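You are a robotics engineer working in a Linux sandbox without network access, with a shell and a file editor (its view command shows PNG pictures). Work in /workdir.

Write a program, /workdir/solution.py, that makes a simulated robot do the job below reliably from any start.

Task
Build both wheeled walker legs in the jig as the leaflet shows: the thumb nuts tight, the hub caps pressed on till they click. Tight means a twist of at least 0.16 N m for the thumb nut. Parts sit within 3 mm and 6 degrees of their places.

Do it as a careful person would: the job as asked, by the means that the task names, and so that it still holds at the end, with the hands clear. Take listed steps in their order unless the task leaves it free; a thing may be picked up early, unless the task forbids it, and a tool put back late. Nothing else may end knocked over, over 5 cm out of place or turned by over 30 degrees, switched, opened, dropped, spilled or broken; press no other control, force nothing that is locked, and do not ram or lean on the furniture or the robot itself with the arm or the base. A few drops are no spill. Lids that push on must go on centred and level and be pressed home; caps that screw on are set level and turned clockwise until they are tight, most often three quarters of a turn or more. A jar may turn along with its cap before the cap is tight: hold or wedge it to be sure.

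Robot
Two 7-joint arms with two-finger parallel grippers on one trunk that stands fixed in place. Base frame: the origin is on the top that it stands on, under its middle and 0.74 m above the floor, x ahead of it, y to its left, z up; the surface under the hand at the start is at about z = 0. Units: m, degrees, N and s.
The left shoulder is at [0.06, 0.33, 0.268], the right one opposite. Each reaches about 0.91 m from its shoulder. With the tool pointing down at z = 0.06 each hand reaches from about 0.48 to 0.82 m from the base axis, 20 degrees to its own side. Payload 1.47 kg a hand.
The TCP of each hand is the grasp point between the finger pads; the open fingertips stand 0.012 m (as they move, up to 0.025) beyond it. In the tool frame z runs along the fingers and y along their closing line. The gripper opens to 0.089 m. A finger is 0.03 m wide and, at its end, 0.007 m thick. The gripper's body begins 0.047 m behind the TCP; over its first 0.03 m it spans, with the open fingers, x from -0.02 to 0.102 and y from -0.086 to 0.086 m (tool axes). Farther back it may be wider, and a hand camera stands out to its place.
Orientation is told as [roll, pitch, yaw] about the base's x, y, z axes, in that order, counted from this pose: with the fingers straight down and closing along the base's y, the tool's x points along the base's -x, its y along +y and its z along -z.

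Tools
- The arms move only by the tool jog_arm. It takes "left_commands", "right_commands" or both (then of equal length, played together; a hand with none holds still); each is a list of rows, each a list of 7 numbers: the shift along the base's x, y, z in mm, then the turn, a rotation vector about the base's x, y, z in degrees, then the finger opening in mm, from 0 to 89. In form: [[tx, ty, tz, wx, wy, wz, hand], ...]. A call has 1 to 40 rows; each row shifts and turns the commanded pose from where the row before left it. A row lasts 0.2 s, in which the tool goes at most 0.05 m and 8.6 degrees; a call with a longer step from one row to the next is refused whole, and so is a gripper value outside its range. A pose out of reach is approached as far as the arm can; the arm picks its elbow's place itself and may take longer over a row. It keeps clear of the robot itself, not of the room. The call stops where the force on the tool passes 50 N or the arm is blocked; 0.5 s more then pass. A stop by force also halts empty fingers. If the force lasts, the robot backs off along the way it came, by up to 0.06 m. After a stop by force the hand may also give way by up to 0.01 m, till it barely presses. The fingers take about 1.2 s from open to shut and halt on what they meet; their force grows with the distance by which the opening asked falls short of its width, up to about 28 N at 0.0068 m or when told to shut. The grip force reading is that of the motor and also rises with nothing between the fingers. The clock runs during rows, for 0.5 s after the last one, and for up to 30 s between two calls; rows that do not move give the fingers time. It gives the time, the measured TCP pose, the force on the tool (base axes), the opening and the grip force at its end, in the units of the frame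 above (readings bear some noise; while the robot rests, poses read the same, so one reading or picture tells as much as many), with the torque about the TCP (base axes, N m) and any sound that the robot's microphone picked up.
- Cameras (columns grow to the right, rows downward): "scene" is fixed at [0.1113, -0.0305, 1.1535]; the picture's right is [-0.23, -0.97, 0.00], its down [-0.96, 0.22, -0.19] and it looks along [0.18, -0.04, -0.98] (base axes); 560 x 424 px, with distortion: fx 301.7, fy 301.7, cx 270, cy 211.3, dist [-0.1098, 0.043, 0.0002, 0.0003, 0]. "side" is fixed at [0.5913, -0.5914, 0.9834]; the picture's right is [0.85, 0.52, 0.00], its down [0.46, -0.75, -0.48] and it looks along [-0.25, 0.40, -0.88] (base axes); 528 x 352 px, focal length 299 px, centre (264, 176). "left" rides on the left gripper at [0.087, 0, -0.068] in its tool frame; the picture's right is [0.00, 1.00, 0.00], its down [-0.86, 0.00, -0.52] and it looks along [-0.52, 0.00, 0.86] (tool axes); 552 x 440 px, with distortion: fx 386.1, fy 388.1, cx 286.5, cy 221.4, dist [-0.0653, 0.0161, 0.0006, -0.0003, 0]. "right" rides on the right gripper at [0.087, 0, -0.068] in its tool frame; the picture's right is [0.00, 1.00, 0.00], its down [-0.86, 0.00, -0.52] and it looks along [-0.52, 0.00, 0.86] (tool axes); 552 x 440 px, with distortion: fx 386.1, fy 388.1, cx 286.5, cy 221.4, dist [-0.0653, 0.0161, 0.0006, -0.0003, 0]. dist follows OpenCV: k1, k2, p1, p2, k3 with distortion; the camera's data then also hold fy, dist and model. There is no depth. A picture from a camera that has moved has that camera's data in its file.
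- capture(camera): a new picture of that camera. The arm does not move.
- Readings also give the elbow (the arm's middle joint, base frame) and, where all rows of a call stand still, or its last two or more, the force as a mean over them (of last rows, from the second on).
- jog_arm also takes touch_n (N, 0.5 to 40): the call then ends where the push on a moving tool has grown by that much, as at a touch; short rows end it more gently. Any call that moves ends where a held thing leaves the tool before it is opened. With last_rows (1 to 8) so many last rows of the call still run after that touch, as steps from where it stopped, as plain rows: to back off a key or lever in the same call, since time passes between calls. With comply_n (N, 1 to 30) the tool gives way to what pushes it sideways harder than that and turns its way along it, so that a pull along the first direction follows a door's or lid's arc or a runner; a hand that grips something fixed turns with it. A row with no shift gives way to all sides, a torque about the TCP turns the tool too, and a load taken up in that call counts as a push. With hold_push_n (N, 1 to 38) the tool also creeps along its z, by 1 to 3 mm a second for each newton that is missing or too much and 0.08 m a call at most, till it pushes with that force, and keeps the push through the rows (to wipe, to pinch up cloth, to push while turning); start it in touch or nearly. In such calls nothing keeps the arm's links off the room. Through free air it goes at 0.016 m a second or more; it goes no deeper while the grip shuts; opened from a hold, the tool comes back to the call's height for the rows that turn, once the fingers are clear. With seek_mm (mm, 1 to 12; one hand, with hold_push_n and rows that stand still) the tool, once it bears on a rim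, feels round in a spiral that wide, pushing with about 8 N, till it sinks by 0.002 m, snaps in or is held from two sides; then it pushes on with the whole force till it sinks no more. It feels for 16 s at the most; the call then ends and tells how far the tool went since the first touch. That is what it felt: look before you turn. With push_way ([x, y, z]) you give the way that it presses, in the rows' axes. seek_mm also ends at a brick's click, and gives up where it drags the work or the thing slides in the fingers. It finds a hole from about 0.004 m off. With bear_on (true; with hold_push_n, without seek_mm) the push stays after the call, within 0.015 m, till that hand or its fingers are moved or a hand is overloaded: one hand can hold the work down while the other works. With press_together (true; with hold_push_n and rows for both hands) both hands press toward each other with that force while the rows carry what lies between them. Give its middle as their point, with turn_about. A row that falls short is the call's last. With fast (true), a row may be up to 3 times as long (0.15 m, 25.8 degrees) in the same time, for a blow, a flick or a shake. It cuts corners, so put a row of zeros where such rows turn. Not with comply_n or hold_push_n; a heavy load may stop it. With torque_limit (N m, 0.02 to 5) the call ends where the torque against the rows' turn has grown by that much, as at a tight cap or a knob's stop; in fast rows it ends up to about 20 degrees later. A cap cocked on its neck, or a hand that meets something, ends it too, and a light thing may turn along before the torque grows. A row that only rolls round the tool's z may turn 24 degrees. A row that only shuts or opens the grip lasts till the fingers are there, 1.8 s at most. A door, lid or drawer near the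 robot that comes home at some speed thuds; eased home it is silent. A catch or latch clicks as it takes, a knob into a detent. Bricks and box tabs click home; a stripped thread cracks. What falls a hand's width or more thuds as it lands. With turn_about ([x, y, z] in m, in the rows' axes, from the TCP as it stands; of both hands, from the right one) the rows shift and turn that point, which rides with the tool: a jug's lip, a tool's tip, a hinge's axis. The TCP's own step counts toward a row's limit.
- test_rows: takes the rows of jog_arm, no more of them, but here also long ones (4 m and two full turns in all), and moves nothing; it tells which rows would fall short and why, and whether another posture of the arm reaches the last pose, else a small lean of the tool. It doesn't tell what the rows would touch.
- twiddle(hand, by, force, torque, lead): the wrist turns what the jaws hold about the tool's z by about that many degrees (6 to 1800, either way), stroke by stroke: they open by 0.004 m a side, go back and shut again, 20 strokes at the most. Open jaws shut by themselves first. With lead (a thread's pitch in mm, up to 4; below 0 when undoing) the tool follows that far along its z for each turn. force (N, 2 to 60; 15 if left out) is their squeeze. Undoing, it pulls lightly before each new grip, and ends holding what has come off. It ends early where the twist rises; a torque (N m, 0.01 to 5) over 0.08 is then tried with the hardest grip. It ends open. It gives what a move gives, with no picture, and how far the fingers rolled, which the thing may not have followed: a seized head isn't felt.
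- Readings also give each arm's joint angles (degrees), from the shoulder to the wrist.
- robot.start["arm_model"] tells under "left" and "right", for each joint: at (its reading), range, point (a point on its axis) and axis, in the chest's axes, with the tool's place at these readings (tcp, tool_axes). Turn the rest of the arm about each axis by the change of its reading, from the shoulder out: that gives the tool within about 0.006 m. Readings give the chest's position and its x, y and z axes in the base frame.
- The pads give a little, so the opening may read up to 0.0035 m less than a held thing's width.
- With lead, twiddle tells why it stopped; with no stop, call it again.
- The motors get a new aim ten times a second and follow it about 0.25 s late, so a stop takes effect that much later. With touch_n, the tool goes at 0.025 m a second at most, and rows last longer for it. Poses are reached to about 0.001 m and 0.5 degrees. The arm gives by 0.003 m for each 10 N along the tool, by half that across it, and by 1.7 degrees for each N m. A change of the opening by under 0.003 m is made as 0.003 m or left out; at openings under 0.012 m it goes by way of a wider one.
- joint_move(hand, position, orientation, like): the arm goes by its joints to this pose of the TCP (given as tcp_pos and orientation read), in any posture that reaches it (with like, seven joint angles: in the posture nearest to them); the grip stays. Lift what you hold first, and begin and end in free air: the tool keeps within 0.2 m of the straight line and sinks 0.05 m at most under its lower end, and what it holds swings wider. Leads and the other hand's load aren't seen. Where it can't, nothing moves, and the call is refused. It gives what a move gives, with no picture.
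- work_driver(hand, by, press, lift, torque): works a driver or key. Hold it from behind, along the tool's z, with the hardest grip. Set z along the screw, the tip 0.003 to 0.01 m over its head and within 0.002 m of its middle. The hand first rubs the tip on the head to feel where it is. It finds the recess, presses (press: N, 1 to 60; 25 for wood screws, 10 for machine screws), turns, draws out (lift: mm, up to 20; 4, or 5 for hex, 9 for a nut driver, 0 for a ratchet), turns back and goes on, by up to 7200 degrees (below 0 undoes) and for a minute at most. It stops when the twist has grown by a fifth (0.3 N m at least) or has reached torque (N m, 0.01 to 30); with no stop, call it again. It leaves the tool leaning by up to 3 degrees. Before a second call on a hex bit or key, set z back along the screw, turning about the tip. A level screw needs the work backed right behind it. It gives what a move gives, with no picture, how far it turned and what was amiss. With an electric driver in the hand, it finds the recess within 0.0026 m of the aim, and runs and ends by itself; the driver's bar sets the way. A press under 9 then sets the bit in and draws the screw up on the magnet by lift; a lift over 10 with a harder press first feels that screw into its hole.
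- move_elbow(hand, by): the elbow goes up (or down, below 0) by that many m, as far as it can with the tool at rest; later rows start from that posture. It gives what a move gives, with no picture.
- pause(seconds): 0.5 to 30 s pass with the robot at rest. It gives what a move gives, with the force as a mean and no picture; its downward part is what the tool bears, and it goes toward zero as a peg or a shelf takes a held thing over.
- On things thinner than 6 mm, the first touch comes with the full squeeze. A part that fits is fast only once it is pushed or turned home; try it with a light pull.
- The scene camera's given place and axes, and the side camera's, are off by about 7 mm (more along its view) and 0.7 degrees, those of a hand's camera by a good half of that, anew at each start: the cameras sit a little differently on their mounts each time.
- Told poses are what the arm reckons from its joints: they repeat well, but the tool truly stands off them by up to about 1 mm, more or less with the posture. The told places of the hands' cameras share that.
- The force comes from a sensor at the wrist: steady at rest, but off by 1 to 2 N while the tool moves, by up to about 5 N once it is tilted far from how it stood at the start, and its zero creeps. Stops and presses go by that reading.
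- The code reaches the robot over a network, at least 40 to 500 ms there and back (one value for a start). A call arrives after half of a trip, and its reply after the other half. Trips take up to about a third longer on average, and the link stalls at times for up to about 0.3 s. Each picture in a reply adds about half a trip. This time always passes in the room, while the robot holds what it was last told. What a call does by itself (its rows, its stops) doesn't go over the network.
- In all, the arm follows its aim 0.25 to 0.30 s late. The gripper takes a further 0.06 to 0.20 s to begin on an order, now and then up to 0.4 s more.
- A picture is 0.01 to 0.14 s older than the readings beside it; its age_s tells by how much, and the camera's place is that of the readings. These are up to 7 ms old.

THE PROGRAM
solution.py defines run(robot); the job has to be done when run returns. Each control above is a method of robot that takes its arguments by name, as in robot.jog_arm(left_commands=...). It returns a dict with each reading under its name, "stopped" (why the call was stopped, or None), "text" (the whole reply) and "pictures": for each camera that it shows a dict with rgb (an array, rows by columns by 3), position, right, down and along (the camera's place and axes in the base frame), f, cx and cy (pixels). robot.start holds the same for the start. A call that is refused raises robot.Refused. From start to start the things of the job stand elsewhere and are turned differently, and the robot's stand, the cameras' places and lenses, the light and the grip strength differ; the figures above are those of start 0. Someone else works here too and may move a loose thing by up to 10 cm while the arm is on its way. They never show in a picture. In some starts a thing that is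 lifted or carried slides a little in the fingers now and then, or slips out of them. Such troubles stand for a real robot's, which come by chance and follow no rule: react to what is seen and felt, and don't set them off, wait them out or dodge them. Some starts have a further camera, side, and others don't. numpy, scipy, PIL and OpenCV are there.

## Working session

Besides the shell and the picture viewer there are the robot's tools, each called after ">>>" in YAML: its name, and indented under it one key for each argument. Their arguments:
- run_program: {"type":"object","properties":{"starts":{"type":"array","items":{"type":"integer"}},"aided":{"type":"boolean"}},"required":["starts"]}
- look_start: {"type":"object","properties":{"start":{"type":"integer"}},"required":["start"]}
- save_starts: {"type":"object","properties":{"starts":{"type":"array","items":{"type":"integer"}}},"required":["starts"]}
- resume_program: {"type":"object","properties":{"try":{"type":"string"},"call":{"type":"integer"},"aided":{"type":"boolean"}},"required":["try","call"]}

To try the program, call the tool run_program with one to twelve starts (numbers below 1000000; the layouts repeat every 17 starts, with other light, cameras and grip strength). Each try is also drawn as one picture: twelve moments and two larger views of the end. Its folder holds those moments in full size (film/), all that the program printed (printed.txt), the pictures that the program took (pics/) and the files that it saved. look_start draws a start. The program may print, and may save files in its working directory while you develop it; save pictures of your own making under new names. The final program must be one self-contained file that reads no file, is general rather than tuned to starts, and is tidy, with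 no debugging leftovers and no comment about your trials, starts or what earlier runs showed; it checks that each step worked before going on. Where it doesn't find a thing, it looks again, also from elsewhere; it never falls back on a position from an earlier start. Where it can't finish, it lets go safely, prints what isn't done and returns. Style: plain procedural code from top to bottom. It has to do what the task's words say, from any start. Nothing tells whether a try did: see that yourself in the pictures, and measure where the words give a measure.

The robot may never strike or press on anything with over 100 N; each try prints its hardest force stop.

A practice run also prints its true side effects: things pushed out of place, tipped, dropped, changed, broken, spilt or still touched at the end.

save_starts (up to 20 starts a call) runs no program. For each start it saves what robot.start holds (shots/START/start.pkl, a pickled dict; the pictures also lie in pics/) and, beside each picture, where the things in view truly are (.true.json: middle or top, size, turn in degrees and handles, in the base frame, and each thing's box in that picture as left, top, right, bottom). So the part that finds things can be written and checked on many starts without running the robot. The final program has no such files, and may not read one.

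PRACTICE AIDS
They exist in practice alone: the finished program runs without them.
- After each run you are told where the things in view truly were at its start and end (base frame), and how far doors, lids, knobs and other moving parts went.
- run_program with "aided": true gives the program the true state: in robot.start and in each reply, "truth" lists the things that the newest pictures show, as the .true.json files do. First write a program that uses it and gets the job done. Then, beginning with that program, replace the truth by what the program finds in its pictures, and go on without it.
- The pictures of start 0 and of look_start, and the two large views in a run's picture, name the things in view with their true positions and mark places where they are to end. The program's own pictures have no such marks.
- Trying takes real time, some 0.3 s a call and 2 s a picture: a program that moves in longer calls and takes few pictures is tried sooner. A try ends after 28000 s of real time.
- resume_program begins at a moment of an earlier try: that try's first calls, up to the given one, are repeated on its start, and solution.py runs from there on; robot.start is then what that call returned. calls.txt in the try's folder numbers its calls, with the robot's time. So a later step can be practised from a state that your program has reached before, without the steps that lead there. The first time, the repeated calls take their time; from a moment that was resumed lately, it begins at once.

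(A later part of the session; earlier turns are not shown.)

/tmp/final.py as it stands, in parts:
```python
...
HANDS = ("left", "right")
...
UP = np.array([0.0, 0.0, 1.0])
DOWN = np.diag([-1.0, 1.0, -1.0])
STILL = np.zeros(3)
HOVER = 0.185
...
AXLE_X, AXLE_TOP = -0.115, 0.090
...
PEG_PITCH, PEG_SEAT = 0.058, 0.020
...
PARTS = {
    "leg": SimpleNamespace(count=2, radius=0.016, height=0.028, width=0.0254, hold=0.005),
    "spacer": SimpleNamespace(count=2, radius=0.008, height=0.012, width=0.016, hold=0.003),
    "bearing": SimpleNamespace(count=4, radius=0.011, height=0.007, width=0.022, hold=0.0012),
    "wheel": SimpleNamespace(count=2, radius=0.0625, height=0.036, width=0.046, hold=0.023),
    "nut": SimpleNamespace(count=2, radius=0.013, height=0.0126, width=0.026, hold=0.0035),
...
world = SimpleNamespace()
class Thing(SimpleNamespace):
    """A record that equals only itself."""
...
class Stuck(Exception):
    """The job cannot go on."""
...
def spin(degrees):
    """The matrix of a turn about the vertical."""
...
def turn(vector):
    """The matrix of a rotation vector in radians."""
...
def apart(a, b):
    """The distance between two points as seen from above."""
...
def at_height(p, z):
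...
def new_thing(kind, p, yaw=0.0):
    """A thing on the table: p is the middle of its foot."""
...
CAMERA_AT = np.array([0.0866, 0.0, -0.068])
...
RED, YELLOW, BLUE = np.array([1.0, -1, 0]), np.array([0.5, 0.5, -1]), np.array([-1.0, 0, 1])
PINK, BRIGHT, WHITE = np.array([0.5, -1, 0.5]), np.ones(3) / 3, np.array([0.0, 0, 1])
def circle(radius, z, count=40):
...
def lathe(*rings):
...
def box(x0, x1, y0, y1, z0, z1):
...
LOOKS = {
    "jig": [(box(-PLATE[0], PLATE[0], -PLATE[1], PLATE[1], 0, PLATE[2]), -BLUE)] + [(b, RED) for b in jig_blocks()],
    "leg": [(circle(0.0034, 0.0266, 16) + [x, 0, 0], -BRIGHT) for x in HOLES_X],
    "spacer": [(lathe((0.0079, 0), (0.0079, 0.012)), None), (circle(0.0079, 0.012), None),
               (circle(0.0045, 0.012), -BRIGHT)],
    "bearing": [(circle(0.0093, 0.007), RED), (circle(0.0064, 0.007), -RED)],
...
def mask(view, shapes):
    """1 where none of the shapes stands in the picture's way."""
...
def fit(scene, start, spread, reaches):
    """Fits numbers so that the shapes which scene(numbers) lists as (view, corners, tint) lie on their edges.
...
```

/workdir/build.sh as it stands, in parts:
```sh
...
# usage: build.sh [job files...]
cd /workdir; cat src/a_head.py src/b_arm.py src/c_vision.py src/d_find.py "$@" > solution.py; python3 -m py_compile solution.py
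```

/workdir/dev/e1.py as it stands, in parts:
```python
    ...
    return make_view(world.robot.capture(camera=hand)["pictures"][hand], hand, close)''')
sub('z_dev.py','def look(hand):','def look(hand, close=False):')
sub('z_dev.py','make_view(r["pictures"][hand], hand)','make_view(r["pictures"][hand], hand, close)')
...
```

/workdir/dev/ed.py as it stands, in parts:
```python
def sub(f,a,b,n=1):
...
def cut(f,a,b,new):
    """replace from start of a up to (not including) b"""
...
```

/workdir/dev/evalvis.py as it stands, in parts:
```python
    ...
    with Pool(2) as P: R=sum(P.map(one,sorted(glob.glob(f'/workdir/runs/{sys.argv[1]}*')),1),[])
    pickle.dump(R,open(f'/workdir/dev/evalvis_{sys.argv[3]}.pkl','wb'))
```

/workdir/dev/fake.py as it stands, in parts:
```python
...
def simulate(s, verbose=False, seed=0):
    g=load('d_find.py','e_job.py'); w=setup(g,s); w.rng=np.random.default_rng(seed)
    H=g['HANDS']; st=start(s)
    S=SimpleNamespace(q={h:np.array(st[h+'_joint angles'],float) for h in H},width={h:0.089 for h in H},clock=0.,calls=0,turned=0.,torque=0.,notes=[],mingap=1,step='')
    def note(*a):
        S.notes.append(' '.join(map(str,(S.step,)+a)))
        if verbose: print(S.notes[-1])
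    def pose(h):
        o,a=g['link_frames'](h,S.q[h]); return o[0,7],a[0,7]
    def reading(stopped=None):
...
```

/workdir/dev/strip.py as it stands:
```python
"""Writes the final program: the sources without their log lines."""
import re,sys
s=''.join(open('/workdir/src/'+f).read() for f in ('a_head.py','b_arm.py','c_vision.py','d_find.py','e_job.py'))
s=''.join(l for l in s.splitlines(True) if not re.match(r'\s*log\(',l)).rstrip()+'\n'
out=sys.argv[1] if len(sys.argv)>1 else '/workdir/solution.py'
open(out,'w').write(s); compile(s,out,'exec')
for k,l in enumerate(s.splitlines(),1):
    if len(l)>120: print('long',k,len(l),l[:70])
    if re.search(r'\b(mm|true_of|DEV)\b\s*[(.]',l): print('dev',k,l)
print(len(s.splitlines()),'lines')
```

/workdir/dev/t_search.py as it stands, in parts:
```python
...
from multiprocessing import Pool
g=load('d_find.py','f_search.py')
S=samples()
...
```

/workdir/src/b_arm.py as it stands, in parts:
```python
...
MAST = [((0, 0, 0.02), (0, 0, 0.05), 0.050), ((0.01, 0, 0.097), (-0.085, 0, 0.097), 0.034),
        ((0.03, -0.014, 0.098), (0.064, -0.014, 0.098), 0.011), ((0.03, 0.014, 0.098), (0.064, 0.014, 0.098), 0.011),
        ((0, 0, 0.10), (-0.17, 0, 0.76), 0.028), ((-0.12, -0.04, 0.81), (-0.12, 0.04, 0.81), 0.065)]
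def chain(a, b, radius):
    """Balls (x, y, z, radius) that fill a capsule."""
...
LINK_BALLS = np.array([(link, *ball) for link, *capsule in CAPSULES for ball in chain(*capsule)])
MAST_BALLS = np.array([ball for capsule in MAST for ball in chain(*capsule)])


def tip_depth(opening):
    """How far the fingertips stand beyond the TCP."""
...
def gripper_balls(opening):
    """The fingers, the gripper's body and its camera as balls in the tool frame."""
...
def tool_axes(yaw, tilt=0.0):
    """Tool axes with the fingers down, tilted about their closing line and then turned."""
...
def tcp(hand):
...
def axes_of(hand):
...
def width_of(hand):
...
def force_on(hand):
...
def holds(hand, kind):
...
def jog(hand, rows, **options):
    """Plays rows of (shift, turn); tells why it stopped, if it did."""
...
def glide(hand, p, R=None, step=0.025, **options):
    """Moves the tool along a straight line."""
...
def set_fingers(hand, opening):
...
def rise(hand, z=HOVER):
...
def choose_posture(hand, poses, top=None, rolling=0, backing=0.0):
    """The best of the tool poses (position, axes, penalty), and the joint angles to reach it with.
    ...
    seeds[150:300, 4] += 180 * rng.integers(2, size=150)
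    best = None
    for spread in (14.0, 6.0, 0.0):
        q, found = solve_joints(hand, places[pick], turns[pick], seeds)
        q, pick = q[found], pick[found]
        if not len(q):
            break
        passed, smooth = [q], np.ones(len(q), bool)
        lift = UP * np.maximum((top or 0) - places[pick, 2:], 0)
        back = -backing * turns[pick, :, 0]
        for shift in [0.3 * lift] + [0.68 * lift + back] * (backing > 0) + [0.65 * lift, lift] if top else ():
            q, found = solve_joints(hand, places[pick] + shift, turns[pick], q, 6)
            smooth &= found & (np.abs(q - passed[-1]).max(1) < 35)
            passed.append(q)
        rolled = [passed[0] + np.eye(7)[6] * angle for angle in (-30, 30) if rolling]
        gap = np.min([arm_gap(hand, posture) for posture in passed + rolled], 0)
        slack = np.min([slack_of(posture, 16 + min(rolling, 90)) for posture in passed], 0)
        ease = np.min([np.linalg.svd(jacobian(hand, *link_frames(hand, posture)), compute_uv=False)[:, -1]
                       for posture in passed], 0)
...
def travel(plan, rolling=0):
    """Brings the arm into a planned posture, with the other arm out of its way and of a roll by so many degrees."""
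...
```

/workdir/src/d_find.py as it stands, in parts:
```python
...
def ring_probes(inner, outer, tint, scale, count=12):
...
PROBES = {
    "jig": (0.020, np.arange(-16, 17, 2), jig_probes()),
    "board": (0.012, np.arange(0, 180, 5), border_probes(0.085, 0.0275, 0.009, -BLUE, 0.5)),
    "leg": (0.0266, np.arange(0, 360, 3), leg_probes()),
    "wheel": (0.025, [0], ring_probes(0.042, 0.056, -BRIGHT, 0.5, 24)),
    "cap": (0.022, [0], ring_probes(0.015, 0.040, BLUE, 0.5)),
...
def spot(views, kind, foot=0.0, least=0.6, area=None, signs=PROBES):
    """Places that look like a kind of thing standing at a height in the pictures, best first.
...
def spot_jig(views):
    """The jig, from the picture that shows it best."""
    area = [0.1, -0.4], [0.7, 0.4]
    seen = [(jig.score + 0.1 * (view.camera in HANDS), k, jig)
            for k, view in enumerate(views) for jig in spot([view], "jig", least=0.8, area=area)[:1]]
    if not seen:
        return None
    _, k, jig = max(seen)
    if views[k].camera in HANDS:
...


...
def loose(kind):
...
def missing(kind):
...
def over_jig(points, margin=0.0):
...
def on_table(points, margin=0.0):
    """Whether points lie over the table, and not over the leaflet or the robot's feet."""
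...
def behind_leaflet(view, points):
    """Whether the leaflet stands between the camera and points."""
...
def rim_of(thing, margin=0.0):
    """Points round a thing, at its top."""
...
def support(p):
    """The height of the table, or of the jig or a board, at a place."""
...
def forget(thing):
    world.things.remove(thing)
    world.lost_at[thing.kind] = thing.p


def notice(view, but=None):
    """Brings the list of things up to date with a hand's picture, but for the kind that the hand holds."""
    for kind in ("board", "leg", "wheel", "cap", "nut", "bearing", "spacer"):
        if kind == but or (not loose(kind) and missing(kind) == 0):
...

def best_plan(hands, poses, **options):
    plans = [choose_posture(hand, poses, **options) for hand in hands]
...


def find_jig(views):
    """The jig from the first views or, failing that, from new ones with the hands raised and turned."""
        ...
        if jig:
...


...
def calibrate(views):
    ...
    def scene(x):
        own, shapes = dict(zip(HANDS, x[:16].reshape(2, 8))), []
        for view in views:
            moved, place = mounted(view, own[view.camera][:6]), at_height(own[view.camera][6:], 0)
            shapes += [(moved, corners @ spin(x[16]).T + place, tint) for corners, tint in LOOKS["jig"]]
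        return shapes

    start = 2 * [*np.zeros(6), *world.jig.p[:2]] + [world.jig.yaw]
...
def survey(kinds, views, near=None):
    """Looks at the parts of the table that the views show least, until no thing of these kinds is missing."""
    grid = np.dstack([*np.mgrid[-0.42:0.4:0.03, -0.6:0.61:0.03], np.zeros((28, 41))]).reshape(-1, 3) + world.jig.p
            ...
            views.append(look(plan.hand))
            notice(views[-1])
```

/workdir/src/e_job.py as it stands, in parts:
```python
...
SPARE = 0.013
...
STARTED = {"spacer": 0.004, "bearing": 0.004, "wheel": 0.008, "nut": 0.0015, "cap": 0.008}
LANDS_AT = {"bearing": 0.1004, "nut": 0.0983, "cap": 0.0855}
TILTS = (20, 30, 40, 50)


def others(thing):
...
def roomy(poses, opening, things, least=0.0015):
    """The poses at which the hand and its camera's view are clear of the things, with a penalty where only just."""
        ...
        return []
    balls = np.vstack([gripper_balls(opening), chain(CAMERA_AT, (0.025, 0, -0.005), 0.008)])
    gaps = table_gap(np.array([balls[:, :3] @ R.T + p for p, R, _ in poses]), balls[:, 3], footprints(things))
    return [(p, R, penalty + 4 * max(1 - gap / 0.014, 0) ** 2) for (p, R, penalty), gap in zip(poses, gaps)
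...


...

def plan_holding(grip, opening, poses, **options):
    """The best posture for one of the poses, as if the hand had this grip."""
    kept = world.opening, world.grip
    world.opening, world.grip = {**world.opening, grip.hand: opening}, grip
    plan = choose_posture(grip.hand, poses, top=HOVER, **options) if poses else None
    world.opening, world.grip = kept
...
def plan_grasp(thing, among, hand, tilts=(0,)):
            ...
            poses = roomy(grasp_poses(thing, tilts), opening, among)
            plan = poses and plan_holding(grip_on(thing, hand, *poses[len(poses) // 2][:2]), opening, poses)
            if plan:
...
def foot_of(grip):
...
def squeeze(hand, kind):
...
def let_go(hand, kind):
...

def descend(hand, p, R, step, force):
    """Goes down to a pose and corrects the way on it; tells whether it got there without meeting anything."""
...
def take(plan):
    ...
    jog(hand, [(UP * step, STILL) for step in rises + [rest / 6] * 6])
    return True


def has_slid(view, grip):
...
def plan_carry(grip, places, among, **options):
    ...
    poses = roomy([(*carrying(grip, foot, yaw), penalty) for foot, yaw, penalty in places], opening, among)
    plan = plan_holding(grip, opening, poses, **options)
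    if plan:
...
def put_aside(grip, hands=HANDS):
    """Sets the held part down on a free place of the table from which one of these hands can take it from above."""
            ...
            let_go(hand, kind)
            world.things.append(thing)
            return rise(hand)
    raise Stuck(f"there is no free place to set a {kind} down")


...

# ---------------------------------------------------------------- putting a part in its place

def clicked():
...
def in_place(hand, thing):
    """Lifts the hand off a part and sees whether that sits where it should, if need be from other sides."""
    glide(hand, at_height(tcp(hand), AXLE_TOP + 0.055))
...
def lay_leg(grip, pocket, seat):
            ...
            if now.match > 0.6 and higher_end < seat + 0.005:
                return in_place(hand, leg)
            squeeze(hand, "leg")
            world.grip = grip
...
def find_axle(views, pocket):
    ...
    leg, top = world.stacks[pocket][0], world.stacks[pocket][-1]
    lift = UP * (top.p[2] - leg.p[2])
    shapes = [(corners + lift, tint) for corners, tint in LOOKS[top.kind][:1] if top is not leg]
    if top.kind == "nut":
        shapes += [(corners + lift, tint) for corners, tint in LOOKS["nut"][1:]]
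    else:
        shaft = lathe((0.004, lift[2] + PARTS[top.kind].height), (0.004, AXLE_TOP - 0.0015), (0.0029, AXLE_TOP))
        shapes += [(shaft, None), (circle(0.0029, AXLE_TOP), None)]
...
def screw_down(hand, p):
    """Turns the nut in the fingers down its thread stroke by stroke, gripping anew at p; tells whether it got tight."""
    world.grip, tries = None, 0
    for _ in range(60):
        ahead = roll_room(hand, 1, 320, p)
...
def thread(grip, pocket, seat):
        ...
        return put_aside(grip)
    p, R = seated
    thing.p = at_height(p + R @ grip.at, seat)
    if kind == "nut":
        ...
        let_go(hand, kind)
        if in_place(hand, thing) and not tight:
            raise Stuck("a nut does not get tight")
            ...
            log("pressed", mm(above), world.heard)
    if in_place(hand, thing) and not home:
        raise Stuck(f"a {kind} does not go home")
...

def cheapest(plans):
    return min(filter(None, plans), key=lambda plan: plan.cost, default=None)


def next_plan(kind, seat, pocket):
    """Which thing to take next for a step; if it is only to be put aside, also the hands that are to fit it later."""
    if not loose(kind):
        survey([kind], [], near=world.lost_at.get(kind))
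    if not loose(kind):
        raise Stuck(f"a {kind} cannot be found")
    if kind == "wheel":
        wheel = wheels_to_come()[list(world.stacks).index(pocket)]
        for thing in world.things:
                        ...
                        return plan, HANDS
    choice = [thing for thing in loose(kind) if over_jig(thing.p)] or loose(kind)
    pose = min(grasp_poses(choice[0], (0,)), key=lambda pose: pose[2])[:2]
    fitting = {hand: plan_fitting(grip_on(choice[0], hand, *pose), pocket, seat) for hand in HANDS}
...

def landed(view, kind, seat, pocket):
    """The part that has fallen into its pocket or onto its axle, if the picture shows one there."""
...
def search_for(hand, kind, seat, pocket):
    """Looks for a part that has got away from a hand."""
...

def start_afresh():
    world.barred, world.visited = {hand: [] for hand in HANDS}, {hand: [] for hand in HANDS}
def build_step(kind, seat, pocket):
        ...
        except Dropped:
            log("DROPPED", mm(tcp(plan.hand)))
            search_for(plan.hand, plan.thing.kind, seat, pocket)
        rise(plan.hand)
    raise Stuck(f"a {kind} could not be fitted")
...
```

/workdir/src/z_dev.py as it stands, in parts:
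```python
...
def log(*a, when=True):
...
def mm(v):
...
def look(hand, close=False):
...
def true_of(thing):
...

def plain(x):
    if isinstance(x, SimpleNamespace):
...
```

View /workdir/pics/m0.png

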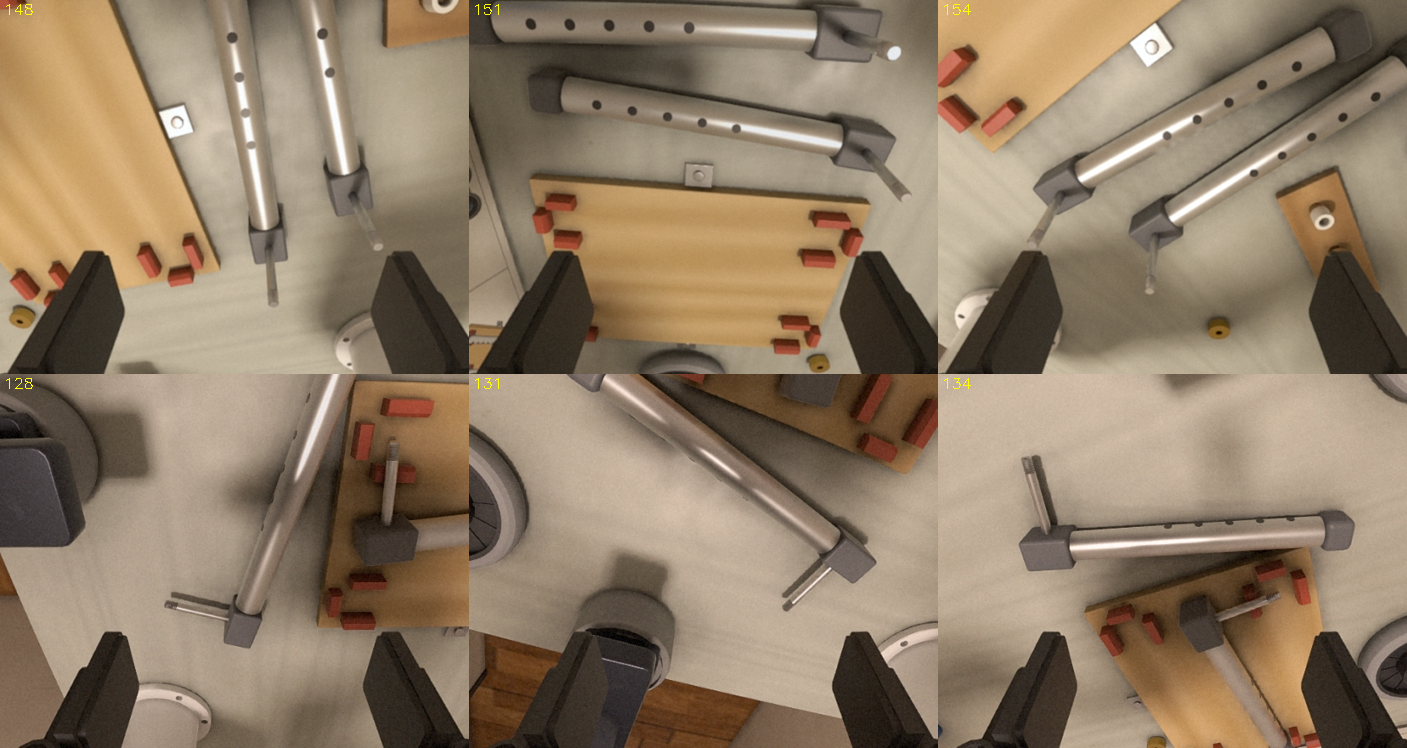

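```bash
cd /workdir && cat > src/f_search.py <<'E'


# ---------------------------------------------------------------- finding a part that has fallen

SLATE = np.array([-1.0, 0, 0.5])
TUBE = circle(0.0127, 0, 24)[:, [2, 0, 1]] + UP * 0.014
REVERSIBLE = ("spacer", "bearing")


def lying_leg_probes():
    ends = [((x, s * 0.004), (x, s * 0.030)) for x in (-0.125, -0.105, 0.118, 0.127) for s in (-1, 1)]
    ends += [((x, 0), (beyond, 0)) for x, beyond in ((-0.125, -0.149), (-0.105, -0.081), (0.12, 0.096), (0.125, 0.149))]
    tube = [((x, 0), (x, s * 0.0125), WHITE / 0.4) for x in np.linspace(-0.08, 0.095, 5) for s in (-1, 1)]
    return [(a, b, SLATE / 0.4) for a, b in ends] + tube


# Like PROBES, for a part that may lie any way.
PATCHES = {
    "leg": (0.014, np.arange(0, 360, 2), lying_leg_probes()),
    "wheel": (0.018, [0], ring_probes(0.030, 0.056, -BRIGHT, 0.6, 24)),
    "cap": (0.013, [0], ring_probes(0.010, 0.036, BLUE, 0.6)),
    "nut": (0.006, [0], ring_probes(0.006, 0.020, YELLOW, 0.5)),
    "bearing": (0.0035, [0], ring_probes(0.004, 0.017, PINK, 0.08)),
    "spacer": (0.006, [0], ring_probes(0.003, 0.014, WHITE, 0.3)),
}

# Like LOOKS, for a part that may lie any way, and with whether a shape shows only from above (1) or from below (-1).
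FORMS = {
    "leg": [(box(-0.135, -0.095, -0.016, 0.016, 0, 0.028), SLATE, 0),
            (box(0.110, 0.135, -0.014, 0.014, 0, 0.028), SLATE, 0),
            (np.vstack([TUBE + [x, 0, 0] for x in (-0.095, 0.11)]), None, 0),
            (lathe((0.004, 0.028), (0.004, AXLE_TOP))[::3] + [AXLE_X, 0, 0], None, 0)]
    + [(corners, tint, 1) for corners, tint in LOOKS["leg"]],
    "spacer": [(*LOOKS["spacer"][0], 0)]
    + [(corners * [1, 1, side > 0], tint, side) for corners, tint in LOOKS["spacer"][1:] for side in (1, -1)],
    "bearing": [(lathe((0.011, 0), (0.011, 0.007)), None, 0)]
    + [(corners * [1, 1, side > 0], tint, side) for corners, tint in LOOKS["bearing"] for side in (1, -1)],
    "wheel": [(corners, tint, 1) for corners, tint in LOOKS["wheel"]],
    "nut": [(LOOKS["nut"][0][0], None, 0), (*LOOKS["nut"][1], 1),
            (circle(0.0041, 0), -BRIGHT, -1), (circle(0.008, 0), None, -1)],
    "cap": [(*LOOKS["cap"][0], 0), (circle(0.0205, 0), -BRIGHT, -1)],
}


def without_known(view, kind):
    """The view with the known things hidden that could be taken for a part of this kind."""
    alike = [thing for thing in world.things
             if thing.kind == kind or not (thing.built or thing.kind in ("leg", "wheel", "board"))]
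    shapes = [np.vstack([rim_of(thing), rim_of(thing) - UP * PARTS[thing.kind].height]) for thing in alike]
    return SimpleNamespace(**{**vars(view), "clear": view.clear * mask(view, shapes)})


def fit_fallen(views, kind, middle, axes):
    """A part fitted to the views in place and attitude; its proof grows with the outlines that are found."""
    centre, flat = UP * PARTS[kind].height / 2, kind != "leg" and abs(axes[2, 2]) == 1
    for reaches in ((10, 6, 4), (3, 2, 2)):
        facing = [(view.p - middle) @ axes[:, 2] / np.linalg.norm(view.p - middle) for view in views]
        shapes = [(view, corners - centre, tint) for view, cosine in zip(views, facing)
                  for corners, tint, side in FORMS[kind] if side == 0 or side * cosine > 0.25]
        if not shapes:
            return Thing(proof=0)

        def scene(x):
            turned = turn(x[3:]) @ axes
            return [(view, corners @ turned.T + x[:3], tint) for view, corners, tint in shapes]

        x, seen, found = fit(scene, [*middle, 0, 0, 0], [0.005] * 3 + [1e-6 if flat else 0.2] * 3, reaches)
        middle, axes = x[:3], turn(x[3:]) @ axes
    sizes = np.sqrt([np.ptp(corners, axis=0).sum() for _, corners, _ in shapes])
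    proof = (seen * sizes / sizes[0]) @ (found - 0.35) * (1.2 if flat else 1)
    return Thing(kind=kind, middle=middle, axes=axes, proof=proof)


def attitudes(guess):
    """Ways in which a part may lie, to start fitting from."""
    if guess.kind == "leg":
        return [spin(guess.yaw + yaw) @ turn([roll, 0, 0]) for yaw in (0, 180) for roll in np.arange(-3, 4) * 0.55]
    leans = (25,) if guess.kind == "wheel" else (40, 80) if guess.kind in REVERSIBLE else (45, 90, 135)
    flat = [np.eye(3)] + [DOWN] * (guess.kind in ("nut", "cap"))
    return flat + [tool_axes(yaw, lean) @ DOWN for lean in leans for yaw in range(0, 360, 45)]


def make_out(views, kind, p):
    """How a part lies near a place, if the views show one there."""
    reach, feet = (0.09, np.arange(5) * 0.012) if kind == "leg" else (0.035, np.arange(28) * 0.004)
    guesses = []
    for signs in [PATCHES] + [PROBES] * (kind != "leg"):
        spotted = [guess for foot in feet
                   for guess in spot(views, kind, foot, 0.3, (p[:2] - reach, p[:2] + reach), signs)[:1]]
        guesses += sorted(spotted, key=lambda guess: -guess.score)[:2]
    fits = [fit_fallen(views, kind, guess.p + UP * PARTS[kind].height / 2, axes)
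            for guess in guesses for axes in attitudes(guess)]
    log("make_out", kind, mm(p), [view.n for view in views], [round(guess.score, 2) for guess in guesses], told(fits))
    return max((fitted for fitted in fits if fitted.proof > 1.2), key=lambda fitted: fitted.proof, default=None)


def views_of(p, height):
    """Views of a place from three sides."""
    views, hands = [], HANDS
    for side in (0, 120, 240):
        poses = [(at_height(p, height) + tool_axes(side + more) @ [0.3 * height + back, aside, 0],
                  tool_axes(side + more), abs(more) / 20 + 25 * abs(back) + 25 * abs(aside))
                 for more in range(-50, 51, 10) for back in (-0.06, 0, 0.07) for aside in (-0.07, 0, 0.07)]
        plan = best_plan(hands, poses)
        if plan and travel(plan):
            hands = [plan.hand]
            set_fingers(plan.hand, 0.089)
            views.append(look(plan.hand))
    return views


def search(kind, near):
    """Yields how a part lies wherever one is made out: first near a place, then wherever a picture hints at one."""
    views, tried, hints = [], [], [(1.0, near)]
    further = survey([kind], views, near)
    while len(tried) < 14:
        hints = [(score, p) for score, p in hints if all(apart(p, other) > 0.025 for other in tried)]
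        score, p = max(hints, key=lambda hint: hint[0], default=(0, None))
        if score > 0.8 - 0.015 * len(views):
            tried.append(p)
            fresh = views_of(p, 0.29 if kind == "leg" else HOVER)
            views += fresh
        elif view := next(further, None):
            fresh, p = [view], None
        else:
            return
        for view in fresh:
            notice(view, but=kind)
        fresh = [without_known(view, kind) for view in fresh]
        if p is not None and len(fresh) > 1 and (fallen := make_out(fresh, kind, p)):
            yield fallen
        hints += [(guess.score - 0.3 * apart(guess.p, near), guess.p) for view in fresh
                  for guess in spot([view], kind, 0.006, 0.4, signs=PROBES if kind in REVERSIBLE else PATCHES)
                  if on_table(guess.p) and not behind_leaflet(view, guess.p)]
E
python3 - <<'E'
import sys; sys.path.insert(0,'/workdir/dev')
from ed import *
sub('d_find.py','''    """Looks at the parts of the table that the views show least, until no thing of these kinds is missing."""''','''    """Yields new views of the parts of the table that the views show least, while a thing of these kinds is missing."""''')
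sub('d_find.py','''            notice(views[-1])
''','''            yield views[-1]
''')
sub('e_job.py','''    for view in views:
        notice(view)
    survey(list(PARTS), views)
''','''    for view in views:
        notice(view)
    for view in survey(list(PARTS), views):
        notice(view)
''')
sub('e_job.py','''LANDS_AT = {"bearing": 0.1004, "nut": 0.0983, "cap": 0.0855}
''','')
sub('e_job.py','''TILTS = (20, 30, 40, 50)
''','''TILTS = (20, 30, 40, 50)
TILT_RANGE = (-32, 56)
''')
sub('e_job.py','''    balls = np.vstack([gripper_balls(opening), chain(CAMERA_AT, (0.025, 0, -0.005), 0.008)])
''','''    balls = np.vstack([gripper_balls(opening), WRIST_BALLS, chain(CAMERA_AT, (0.025, 0, -0.005), 0.008)])
''')
sub('b_arm.py','''MAST_BALLS = np.array([ball for capsule in MAST for ball in chain(*capsule)])
''','''MAST_BALLS = np.array([ball for capsule in MAST for ball in chain(*capsule)])
WRIST_BALLS = np.array([(0, 0, -0.15, 0.046), (0, 0, -0.247, 0.115)])
''')
sub('e_job.py','''    world.things.remove(thing)
    world.grip = grip
    rises = [0.002, 0.004, 0.006, 0.010]
    rest = max(HOVER - tcp(hand)[2] - sum(rises), 0.001)
    jog(hand, [(UP * step, STILL) for step in rises + [rest / 6] * 6])
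    return True
''','''    world.things.remove(thing)
    lift(grip)
    return True
''')
sub('e_job.py','''def descend(hand''','''def lift(grip):
    world.grip, rises = grip, [0.002, 0.004, 0.006, 0.010]
    rest = max(HOVER - tcp(grip.hand)[2] - sum(rises), 0.001)
    jog(grip.hand, [(UP * step, STILL) for step in rises + [rest / 6] * 6])


def descend(hand''')
sub('e_job.py','''    lift = UP * (top.p[2] - leg.p[2])
    shapes = [(corners + lift, tint)''','''    above = UP * (top.p[2] - leg.p[2])
    shapes = [(corners + above, tint)''')
sub('e_job.py','shapes += [(corners + lift, tint)','shapes += [(corners + above, tint)')
sub('e_job.py','lathe((0.004, lift[2] +','lathe((0.004, above[2] +')
sub('b_arm.py','''        lift = UP * np.maximum((top or 0) - places[pick, 2:], 0)''','''        ascent = UP * np.maximum((top or 0) - places[pick, 2:], 0)''')
sub('b_arm.py','''[0.3 * lift] + [0.68 * lift + back] * (backing > 0) + [0.65 * lift, lift] if top''','''[0.3 * ascent] + [0.68 * ascent + back] * (backing > 0) + [0.65 * ascent, ascent] if top''')
sub('e_job.py','''            world.things.append(thing)
            return rise(hand)
''','''            world.things.append(thing)
            glide(hand, tcp(hand) - axes_of(hand)[:, 2] * 0.025, step=0.008)
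            return rise(hand)
''')
sub('e_job.py','''# ---------------------------------------------------------------- putting a part in its place
''','''# ---------------------------------------------------------------- standing a fallen part up

def sin_cos(degrees):
    return np.sin(np.radians(degrees)), np.cos(np.radians(degrees))


def underside(kind, lean):
    """How far a leaning part reaches below its middle."""
    s, c = sin_cos(lean)
    return PARTS[kind].radius * abs(s) + PARTS[kind].height / 2 * abs(c)


def corner_depth(offset, depth, tilt):
    """How far a fingertip's corner reaches below a point that lies so far off the tip's middle and so deep in the grip."""
    s, c = sin_cos(tilt)
    return depth * c + 0.015 * abs(s) + offset * s


def righting(fallen, R, at, final, drop, penalty):
    """A way to take a fallen part with the tool's axes R and its middle at a place between the fingertips.

    The grip counts as upright when the tool has the final axes, and its foot as so far below the middle.
    """
    at = at + UP * tip_depth(PARTS[fallen.kind].width)
    return SimpleNamespace(p=fallen.middle - R @ at, R=R, penalty=penalty, at=at - final[2] * drop, axes=final.T)


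def leg_rightings(leg):
    """Ways to take a fallen leg across its tube, and to roll it about that towards upright."""
    x, y, z = leg.axes[:, 0]
    level = spin(np.degrees(np.arctan2(y, x))) @ turn([0, -np.arcsin(z), 0])
    roll = np.degrees(np.arctan2(-level[:, 1] @ leg.axes[:, 2], level[:, 2] @ leg.axes[:, 2]))
    for first in {np.clip(roll, -most, most) for most in (0, 10, 20)}:
        last = np.clip(first - roll, -45, 45)
        left = roll - first + last
        R, final = (turn(np.radians([lean, 0, 0])) @ tool_axes(180) for lean in (first, last))
        depth = np.interp(max(abs(first), abs(last) / 2), [0, 20], [0.009, 0.004])
        for along in np.arange(-0.06, 0.045, 0.01):
            yield righting(leg, level @ R, np.array([-along, 0, -depth]), final, underside("leg", left),
                           60 * abs(along + 0.01) + abs(left) / 4 + abs(last) / 25)


def round_rightings(fallen):
    """Ways to take a fallen round part across its rim, and to tilt it about the closing line towards upright."""
    kind, part, (x, y, z) = fallen.kind, PARTS[fallen.kind], fallen.axes[:, 2]
    lean, heading = np.degrees([np.arccos(np.clip(z, -1, 1)), np.arctan2(y, x)])
    height = min(underside(kind, lean), fallen.middle[2] - support(fallen.middle))
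    rim = np.linspace(0.003 * (kind == "nut"), part.height, 20) - part.height / 2
    ways = [(heading, lean), (heading + 180, -lean)]
    if abs(z) > 0.995:
        ways = [(yaw, sign * lean) for yaw in range(0, 360, 20) for sign in (1, -1)]
    for yaw, lean in ways:
        for tilt in [lean] if kind == "wheel" else np.arange(TILT_RANGE[0], TILT_RANGE[1] + 1, 8):
            for aim in (0, 180, -180) if kind in REVERSIBLE else (0,):
                last = np.clip(tilt - lean + aim, *TILT_RANGE)
                left, (s, c), choices = lean - aim - tilt + last, sin_cos(lean - tilt), []
                for offset in [0] if kind == "wheel" else np.arange(-3, 4) * 0.004:
                    depth = min(part.height / 2 - part.hold + 0.003 * abs(s),
                                (height - 0.0015 - corner_depth(offset, 0, tilt)) / sin_cos(tilt)[1])
                    held = np.ptp(rim) * np.mean((depth + rim * c > 0.0003) & (np.abs(offset - rim * s) < 0.0145))
                    fall = max(corner_depth(offset, depth, last) + 0.001 - underside(kind, left), 0)
                    if held > 0.0045:
                        choices.append((400 * (fall + max(0.009 - held, 0)) + 30 * abs(offset), offset, depth, fall))
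                if choices and TILT_RANGE[0] <= tilt <= TILT_RANGE[1]:
                    penalty, offset, depth, fall = min(choices)
                    penalty += max(abs(left) - 15, 0) / 4 + (abs(left) + abs(tilt) + abs(last)) / 40
                    yield righting(fallen, tool_axes(yaw, tilt), np.array([offset, 0, -depth]), tool_axes(0, last),
                                   underside(kind, left) + fall, penalty)


def pick_up(fallen):
    """Takes a fallen part so that setting it down turns it towards upright; tells whether it did."""
    kind, plans = fallen.kind, []
    ways = sorted(leg_rightings(fallen) if kind == "leg" else round_rightings(fallen), key=lambda way: way.penalty)
    for some in (ways[:len(ways) // 6 + 3], ways):
        for spare, hand in [(spare, hand) for spare in (SPARE, 0.007) for hand in HANDS]:
            opening = PARTS[kind].width + spare
            poses = roomy([(way.p, way.R, way.penalty) for way in some], opening, world.things, least=0.0005)
            if plan := plan_holding(None, hand, opening, poses):
                plan.opening, plan.cost = opening, plan.cost + 400 * (SPARE - spare)
                plans.append(plan)
    plan = cheapest(plans)
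    log("pick up", len(ways), plan and (plan.hand, round(plan.cost, 1), plan.opening, mm(plan.p), np.round(plan.R[2], 2)))
    if plan is None or not travel(plan):
        return False
    hand, way = plan.hand, next(way for way in ways if np.allclose(way.p, plan.p) and np.allclose(way.R, plan.R))
    world.opening[hand] = plan.opening
    for back, step in ((0.035, 0.005), (0.012, 0.003), (0.0, 0.001)):
        if glide(hand, way.p - way.R[:, 2] * back, way.R, step=step, touch_n=4):
            break
    log("   at it", mm(tcp(hand) - way.p), force_on(hand), "final", np.round(way.axes[:, 2], 2), mm(way.at))
    if np.linalg.norm(tcp(hand) - way.p) < 0.004:
        squeeze(hand, kind)
        log("   width", width_of(hand))
        if holds(hand, kind):
            lift(SimpleNamespace(hand=hand, thing=new_thing(kind, fallen.middle), at=way.at, axes=way.axes))
            return True
        let_go(hand, kind)
    glide(hand, way.p - way.R[:, 2] * 0.035, step=0.008)
    rise(hand)
    return False


def standing(fallen):
    """The fallen part as a thing on the table or on a peg, if it stands upright there."""
    foot = fallen.middle - UP * PARTS[fallen.kind].height / 2
    reversible = fallen.kind in REVERSIBLE
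    upright = fallen.axes[2, 2] > 0.997 or (reversible and fallen.axes[2, 2] < -0.997)
    for level in (0.0, PEG_SEAT)[:1 + reversible]:
        if upright and abs(foot[2] - level) < 0.004 and not over_jig(foot):
            return new_thing(fallen.kind, at_height(foot, level), np.degrees(np.arctan2(*fallen.axes[1::-1, 0])))
    return None


def recover(kind, near):
    """Finds a part that has got away and, turn by turn, brings it to stand upright on the table."""
    for _ in range(7):
        fallen = search(kind, near)
        if fallen is None:
            raise Stuck(f"a {kind} cannot be found")
        if thing := standing(fallen):
            world.things.append(thing)
            return
        near = fallen.middle
        try:
            if pick_up(fallen):
                put_aside(world.grip)
                near = world.things.pop().p
        except Dropped:
            near = give_up_grip()
    raise Stuck(f"a fallen {kind} cannot be stood up")


def give_up_grip():
    """Opens and raises the hand that has lost its part; gives where it was."""
    hand, kind = world.grip.hand, world.grip.thing.kind
    place = foot_of(world.grip)
    log("DROPPED", kind, mm(place))
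    let_go(hand, kind)
    rise(hand)
    return place


# ---------------------------------------------------------------- putting a part in its place
''')
# plan_holding takes the hand
sub('e_job.py','''def plan_holding(grip, opening, poses, **options):
    """The best posture for one of the poses, as if the hand had this grip."""
    kept = world.opening, world.grip
    world.opening, world.grip = {**world.opening, grip.hand: opening}, grip
    plan = choose_posture(grip.hand, poses''','''def plan_holding(grip, hand, opening, poses, **options):
    """The best posture for one of the poses, as if the hand had this grip and opening."""
    kept = world.opening, world.grip
    world.opening, world.grip = {**world.opening, hand: opening}, grip
    plan = choose_posture(hand, poses''')
sub('e_job.py','*poses[len(poses) // 2][:2]), opening, poses)','*poses[len(poses) // 2][:2]), hand, opening, poses)')
sub('e_job.py','plan = plan_holding(grip, opening, poses, **options)','plan = plan_holding(grip, grip.hand, opening, poses, **options)')
sub('e_job.py','''def cheapest(plans):
    return min(filter(None, plans), key=lambda plan: plan.cost, default=None)


''','')
cut('d_find.py','def best_plan','def find_jig','''def cheapest(plans):
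    return min(filter(None, plans), key=lambda plan: plan.cost, default=None)


def best_plan(hands, poses, **options):
    return cheapest(choose_posture(hand, poses, **options) for hand in hands)


''')
# search returns the first find
sub('f_search.py','''    """Yields how a part lies wherever one is made out: first near a place, then wherever a picture hints at one."""''','''    """How a part lies, or None: it is sought near a place first, and then wherever a picture hints at one."""''')
sub('f_search.py','''        else:
            return
''','''        else:
            break
''')
sub('f_search.py','yield fallen','return fallen')
open('/workdir/src/f_search.py','a').write('    return None\n')
# in_place tells
sub('e_job.py','''            return True
    raise Dropped
''','''            return True
    return False
''')
sub('e_job.py','"""Lifts the hand off a part and sees whether that sits where it should, if need be from other sides."""','"""Lifts the hand off a part and tells whether that sits where it should, seen if need be from other sides."""')
sub('e_job.py','''                return in_place(hand, leg)
''','''                return in_place(hand, leg) or recover("leg", foot)
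''')
sub('e_job.py','''    p, R = seated
    thing.p''','''    (p, R), world.grip = seated, None
    thing.p''')
sub('e_job.py','''    world.grip, tries = None, 0
    for _ in range(60):''','''    tries = 0
    for _ in range(40):''')
sub('e_job.py','''        if in_place(hand, thing) and not tight:''','''        if not (in_place(hand, thing) and tight):''')
sub('e_job.py','''    if in_place(hand, thing) and not home:''','''    if not (in_place(hand, thing) and home):''')
sub('e_job.py','''    if not loose(kind):
        survey([kind], [], near=world.lost_at.get(kind))
    if not loose(kind):
        raise Stuck(f"a {kind} cannot be found")
''','''    if not loose(kind):
        for view in survey([kind], [], near=world.lost_at.get(kind)):
            notice(view)
    if not loose(kind):
        recover(kind, world.lost_at.get(kind, world.jig.p))
''')
sub('e_job.py','''    choice = [thing for thing in loose(kind) if over_jig(thing.p)] or loose(kind)
''','''    choice = loose(kind)
''')
cut('e_job.py','def landed(','def start_afresh','')
sub('e_job.py','''            log("DROPPED", mm(tcp(plan.hand)))
            search_for(plan.hand, plan.thing.kind, seat, pocket)
''','''            recover(plan.thing.kind, give_up_grip())
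''')
sub('z_dev.py','''def plain(x):''','''def told(fits):
    shown, out = [], []
    for f in sorted(fits, key=lambda f: -f.proof):
        if f.proof > 0 and len(shown) < 3 and not any(f.axes[:, 2] @ u > 0.9 for u in shown):
            shown.append(f.axes[:, 2])
            out.append(f"{np.round(f.middle * 1000, 1).tolist()} lean {np.degrees(np.arccos(np.clip(f.axes[2, 2], -1, 1))):.0f} proof {f.proof:.1f}")
            best = shown and len(shown) == 1 and f or best
    return ' | '.join(out) + (f" || {true_of(new_thing(best.kind, best.middle))}" if out else '')


def plain(x):''')
E
sed -i 's#src/d_find.py "\$@"#src/d_find.py src/f_search.py "$@"#' build.sh; sed -i "s/'d_find.py','e_job.py'/'d_find.py','f_search.py','e_job.py'/" dev/strip.py; grep -n "e_job\|load(" dev/fake.py; cat dev/fake.py | head -120
```

```text
9:    g=load('d_find.py','e_job.py'); w=setup(g,s); w.rng=np.random.default_rng(seed)
"""Kinematic stand-in for the robot, with true vision: checks planning and code paths."""
import sys, os
os.environ['OMP_NUM_THREADS']='1'; os.environ['OPENBLAS_NUM_THREADS']='1'
from offline import *
from types import SimpleNamespace
from scipy.spatial.transform import Rotation
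import traceback
def simulate(s, verbose=False, seed=0):
    g=load('d_find.py','e_job.py'); w=setup(g,s); w.rng=np.random.default_rng(seed)
    H=g['HANDS']; st=start(s)
    S=SimpleNamespace(q={h:np.array(st[h+'_joint angles'],float) for h in H},width={h:0.089 for h in H},clock=0.,calls=0,turned=0.,torque=0.,notes=[],mingap=1,step='')
    def note(*a):
        S.notes.append(' '.join(map(str,(S.step,)+a)))
        if verbose: print(S.notes[-1])
    def pose(h):
        o,a=g['link_frames'](h,S.q[h]); return o[0,7],a[0,7]
    def reading(stopped=None):
        r={'stopped':stopped,'text':'','clock':S.clock}
        for h in H:
            p,R=pose(h)
            r.update({h+'_tcp_pos':p,h+'_orientation':Rotation.from_matrix(R@g['DOWN']).as_euler('xyz',degrees=True),h+'_joint angles':S.q[h].copy(),h+'_gripper_width':S.width[h],h+'_wrist_force':[0,0,0],h+'_wrist_torque':[0,0,S.torque],h+'_finger_force':0})
        return r
    def check(h,what):
        gap=g['arm_gap'](h,S.q[h],[S.q[g['OTHER'][h]]],aloft=what=='joint')[0]
        if gap<0.004 and gap<S.mingap-0.001: note('gap',h,what,round(gap,4))
        S.mingap=min(S.mingap,gap)
    class Robot:
        class Refused(Exception): pass
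        def pause(self,seconds): S.clock+=seconds; return reading()
        def joint_move(self,hand,position,orientation,like):
            S.clock+=1+np.abs(S.q[hand]-like).max()/60; S.q[hand]=np.array(like); check(hand,'joint'); return reading()
        def jog_arm(self,left_commands=None,right_commands=None,**o):
            h='left' if left_commands else 'right'; rows=np.array(left_commands or right_commands); assert len(rows)<=40, len(rows)
            p,R=pose(h); S.clock+=0.8
            for row in rows:
                roll=np.linalg.norm(row[:3])<1e-9 and np.linalg.norm(np.cross(row[3:6],R[:,2]))<0.5
                assert np.linalg.norm(row[:3])<=50 and np.linalg.norm(row[3:6])<=(24 if roll else 8.6), row
                p=p+row[:3]/1000; R=g['turn'](np.radians(row[3:6]))@R; S.clock+=0.2
                if 'hold_push_n' in o: p=p-[0,0,0.0003]
                q=S.q[h]
                for back in (0.75,0.5,0.25,0) if abs(row[5])>8 else (0,):
                    q,ok=g['solve_joints'](h,p,g['turn'](-back*np.radians(row[3:6]))@R,q,12)
                if not ok[0] or np.abs(q[0]-S.q[h]).max()>40: note('unreachable',h,p,S.q[h]); return reading('blocked')
                S.q[h]=q[0]; check(h,'jog')
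                S.width[h]=row[6]/1000
                if S.kind and (abs(S.width[h]-(g['PARTS'][S.kind].width-0.008))<1e-6 or (S.kind in ('nut','bearing') and S.width[h]==0)): S.width[h]=g['PARTS'][S.kind].width
                if S.kind=='nut' and abs(S.width[h]-0.026)<1e-6 and w.grip is None and row[5]<0:
                    S.turned-=row[5]; S.torque=max(0,(S.turned-2800)*0.006)
                    if S.torque>o.get('torque_limit',9): return reading('torque')
                elif S.width[h]>0.03: S.torque=0
            return reading()
    w.robot=Robot(); S.kind=None; w.now=reading()
    g['log']=lambda *a,**k: note(*a) if a and a[0] in ('no way','no room','put aside','blocked','moved') else None
    g['look']=lambda hand,close=False: (g['call']('pause',seconds=0.5),SimpleNamespace(tool_p=pose(hand)[0],tool_R=pose(hand)[1]))[1]
    g['notice']=lambda view,but=None: None; g['leg_agrees']=lambda *a: True
    def refine(views,thing,*a,**k):
        t=g['new_thing'](thing.kind,thing.p,thing.yaw); t.match=t.seen=1; return t
    g['refine']=refine
    g['fit_held']=lambda view,grip: SimpleNamespace(**{**vars(grip),'match':1,'at':grip.at.copy()})
    def press(hand,p,R,least,most): g['glide'](hand,p,R); w.heard='snap'; return 0.
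    g['press']=press
    take0=g['take']; sd0=g['screw_down']
    def sd(hand,p):
        t=S.clock; rr=g['roll_room'](hand,1,320,p)+g['roll_room'](hand,-1,320,p); r=sd0(hand,p); note('screw',hand,'room',rr,'time',round(S.clock-t),'twist',0.2*r); return r
    g['screw_down']=sd
    def take(plan):
        S.kind=plan.thing.kind; S.turned=0
        tilt=round(np.degrees(np.arccos(min(1,-plan.R[2,2]))))
        S.flips=getattr(S,'flips',0)+int(plan.joints[5]<0)
        if verbose or tilt or plan.cost>16 or plan.opening<g['PARTS'][S.kind].width+0.012: note('take',plan.hand,S.kind,plan.thing.p,'tilt',tilt,'cost',round(plan.cost,1),'opening',plan.opening)
        return take0(plan)
    g['take']=take
    def watch(name):
        f=g[name]
        def h(*a,**k):
            r=f(*a,**k)
            if not r: note(name,'failed',a[0] if isinstance(a[0],str) else a[0].hand, (a[0].joints.round(),a[0].p) if name=='travel' else '')
            return r
        g[name]=h
    for n in ('travel','make_room','find_way'): watch(n)
    pa0=g['put_aside']
    def pa(*a,**k):
        S.aside=getattr(S,'aside',0)+1
        if S.aside>3: raise g['Stuck']('too many')
        return pa0(*a,**k)
    g['put_aside']=pa
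    t0=time.process_time()
    try:
        if os.environ.get('LEAF'):
            g['DEV']=SimpleNamespace(truth=[]); L=w.leaflet; w.leaflet=g['new_thing']('leaflet',g['on_thing'](w.jig,(0.17,0,0))); w.leaflet.half_width=0.3
            for h in H:
                V=g['tour'](h); note('tour',h,len(V),[np.round((v.tool_p-w.jig.p)*100).astype(int).tolist() for v in V],round(S.clock))
            g['find_leaflet'](); note('leaflet look',[np.round(pose(h)[0]-w.jig.p,2) for h in H],S.clock); w.leaflet=L
        for kind,seat in g['STEPS']:
            for pocket in (0.072,-0.072):
                S.step=f'{kind}{pocket:+.2f}'; g['build_step'](kind,seat,pocket)
        end='done'
    except g['Stuck'] as e: end=f'STUCK {S.step} {e}'
    except Exception: end=traceback.format_exc()[-300:]
    return f'--- {s} seed {seed}: {end} clock {S.clock:.0f} cpu {time.process_time()-t0:.0f} mingap {S.mingap:.3f} flips {S.flips}\n'+'\n'.join('   '+n[:170] for n in S.notes if not(' screw ' in n and 'twist 0.2' in n))
if __name__=='__main__':
    import multiprocessing as mp
    seed=int(os.environ.get('SEED',0))
    starts=[int(a) for a in sys.argv[1:]] or range(17)
    from functools import partial
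    with mp.Pool(2) as P:
        for r in P.imap(partial(simulate,seed=seed),starts): print(r,flush=True)
```

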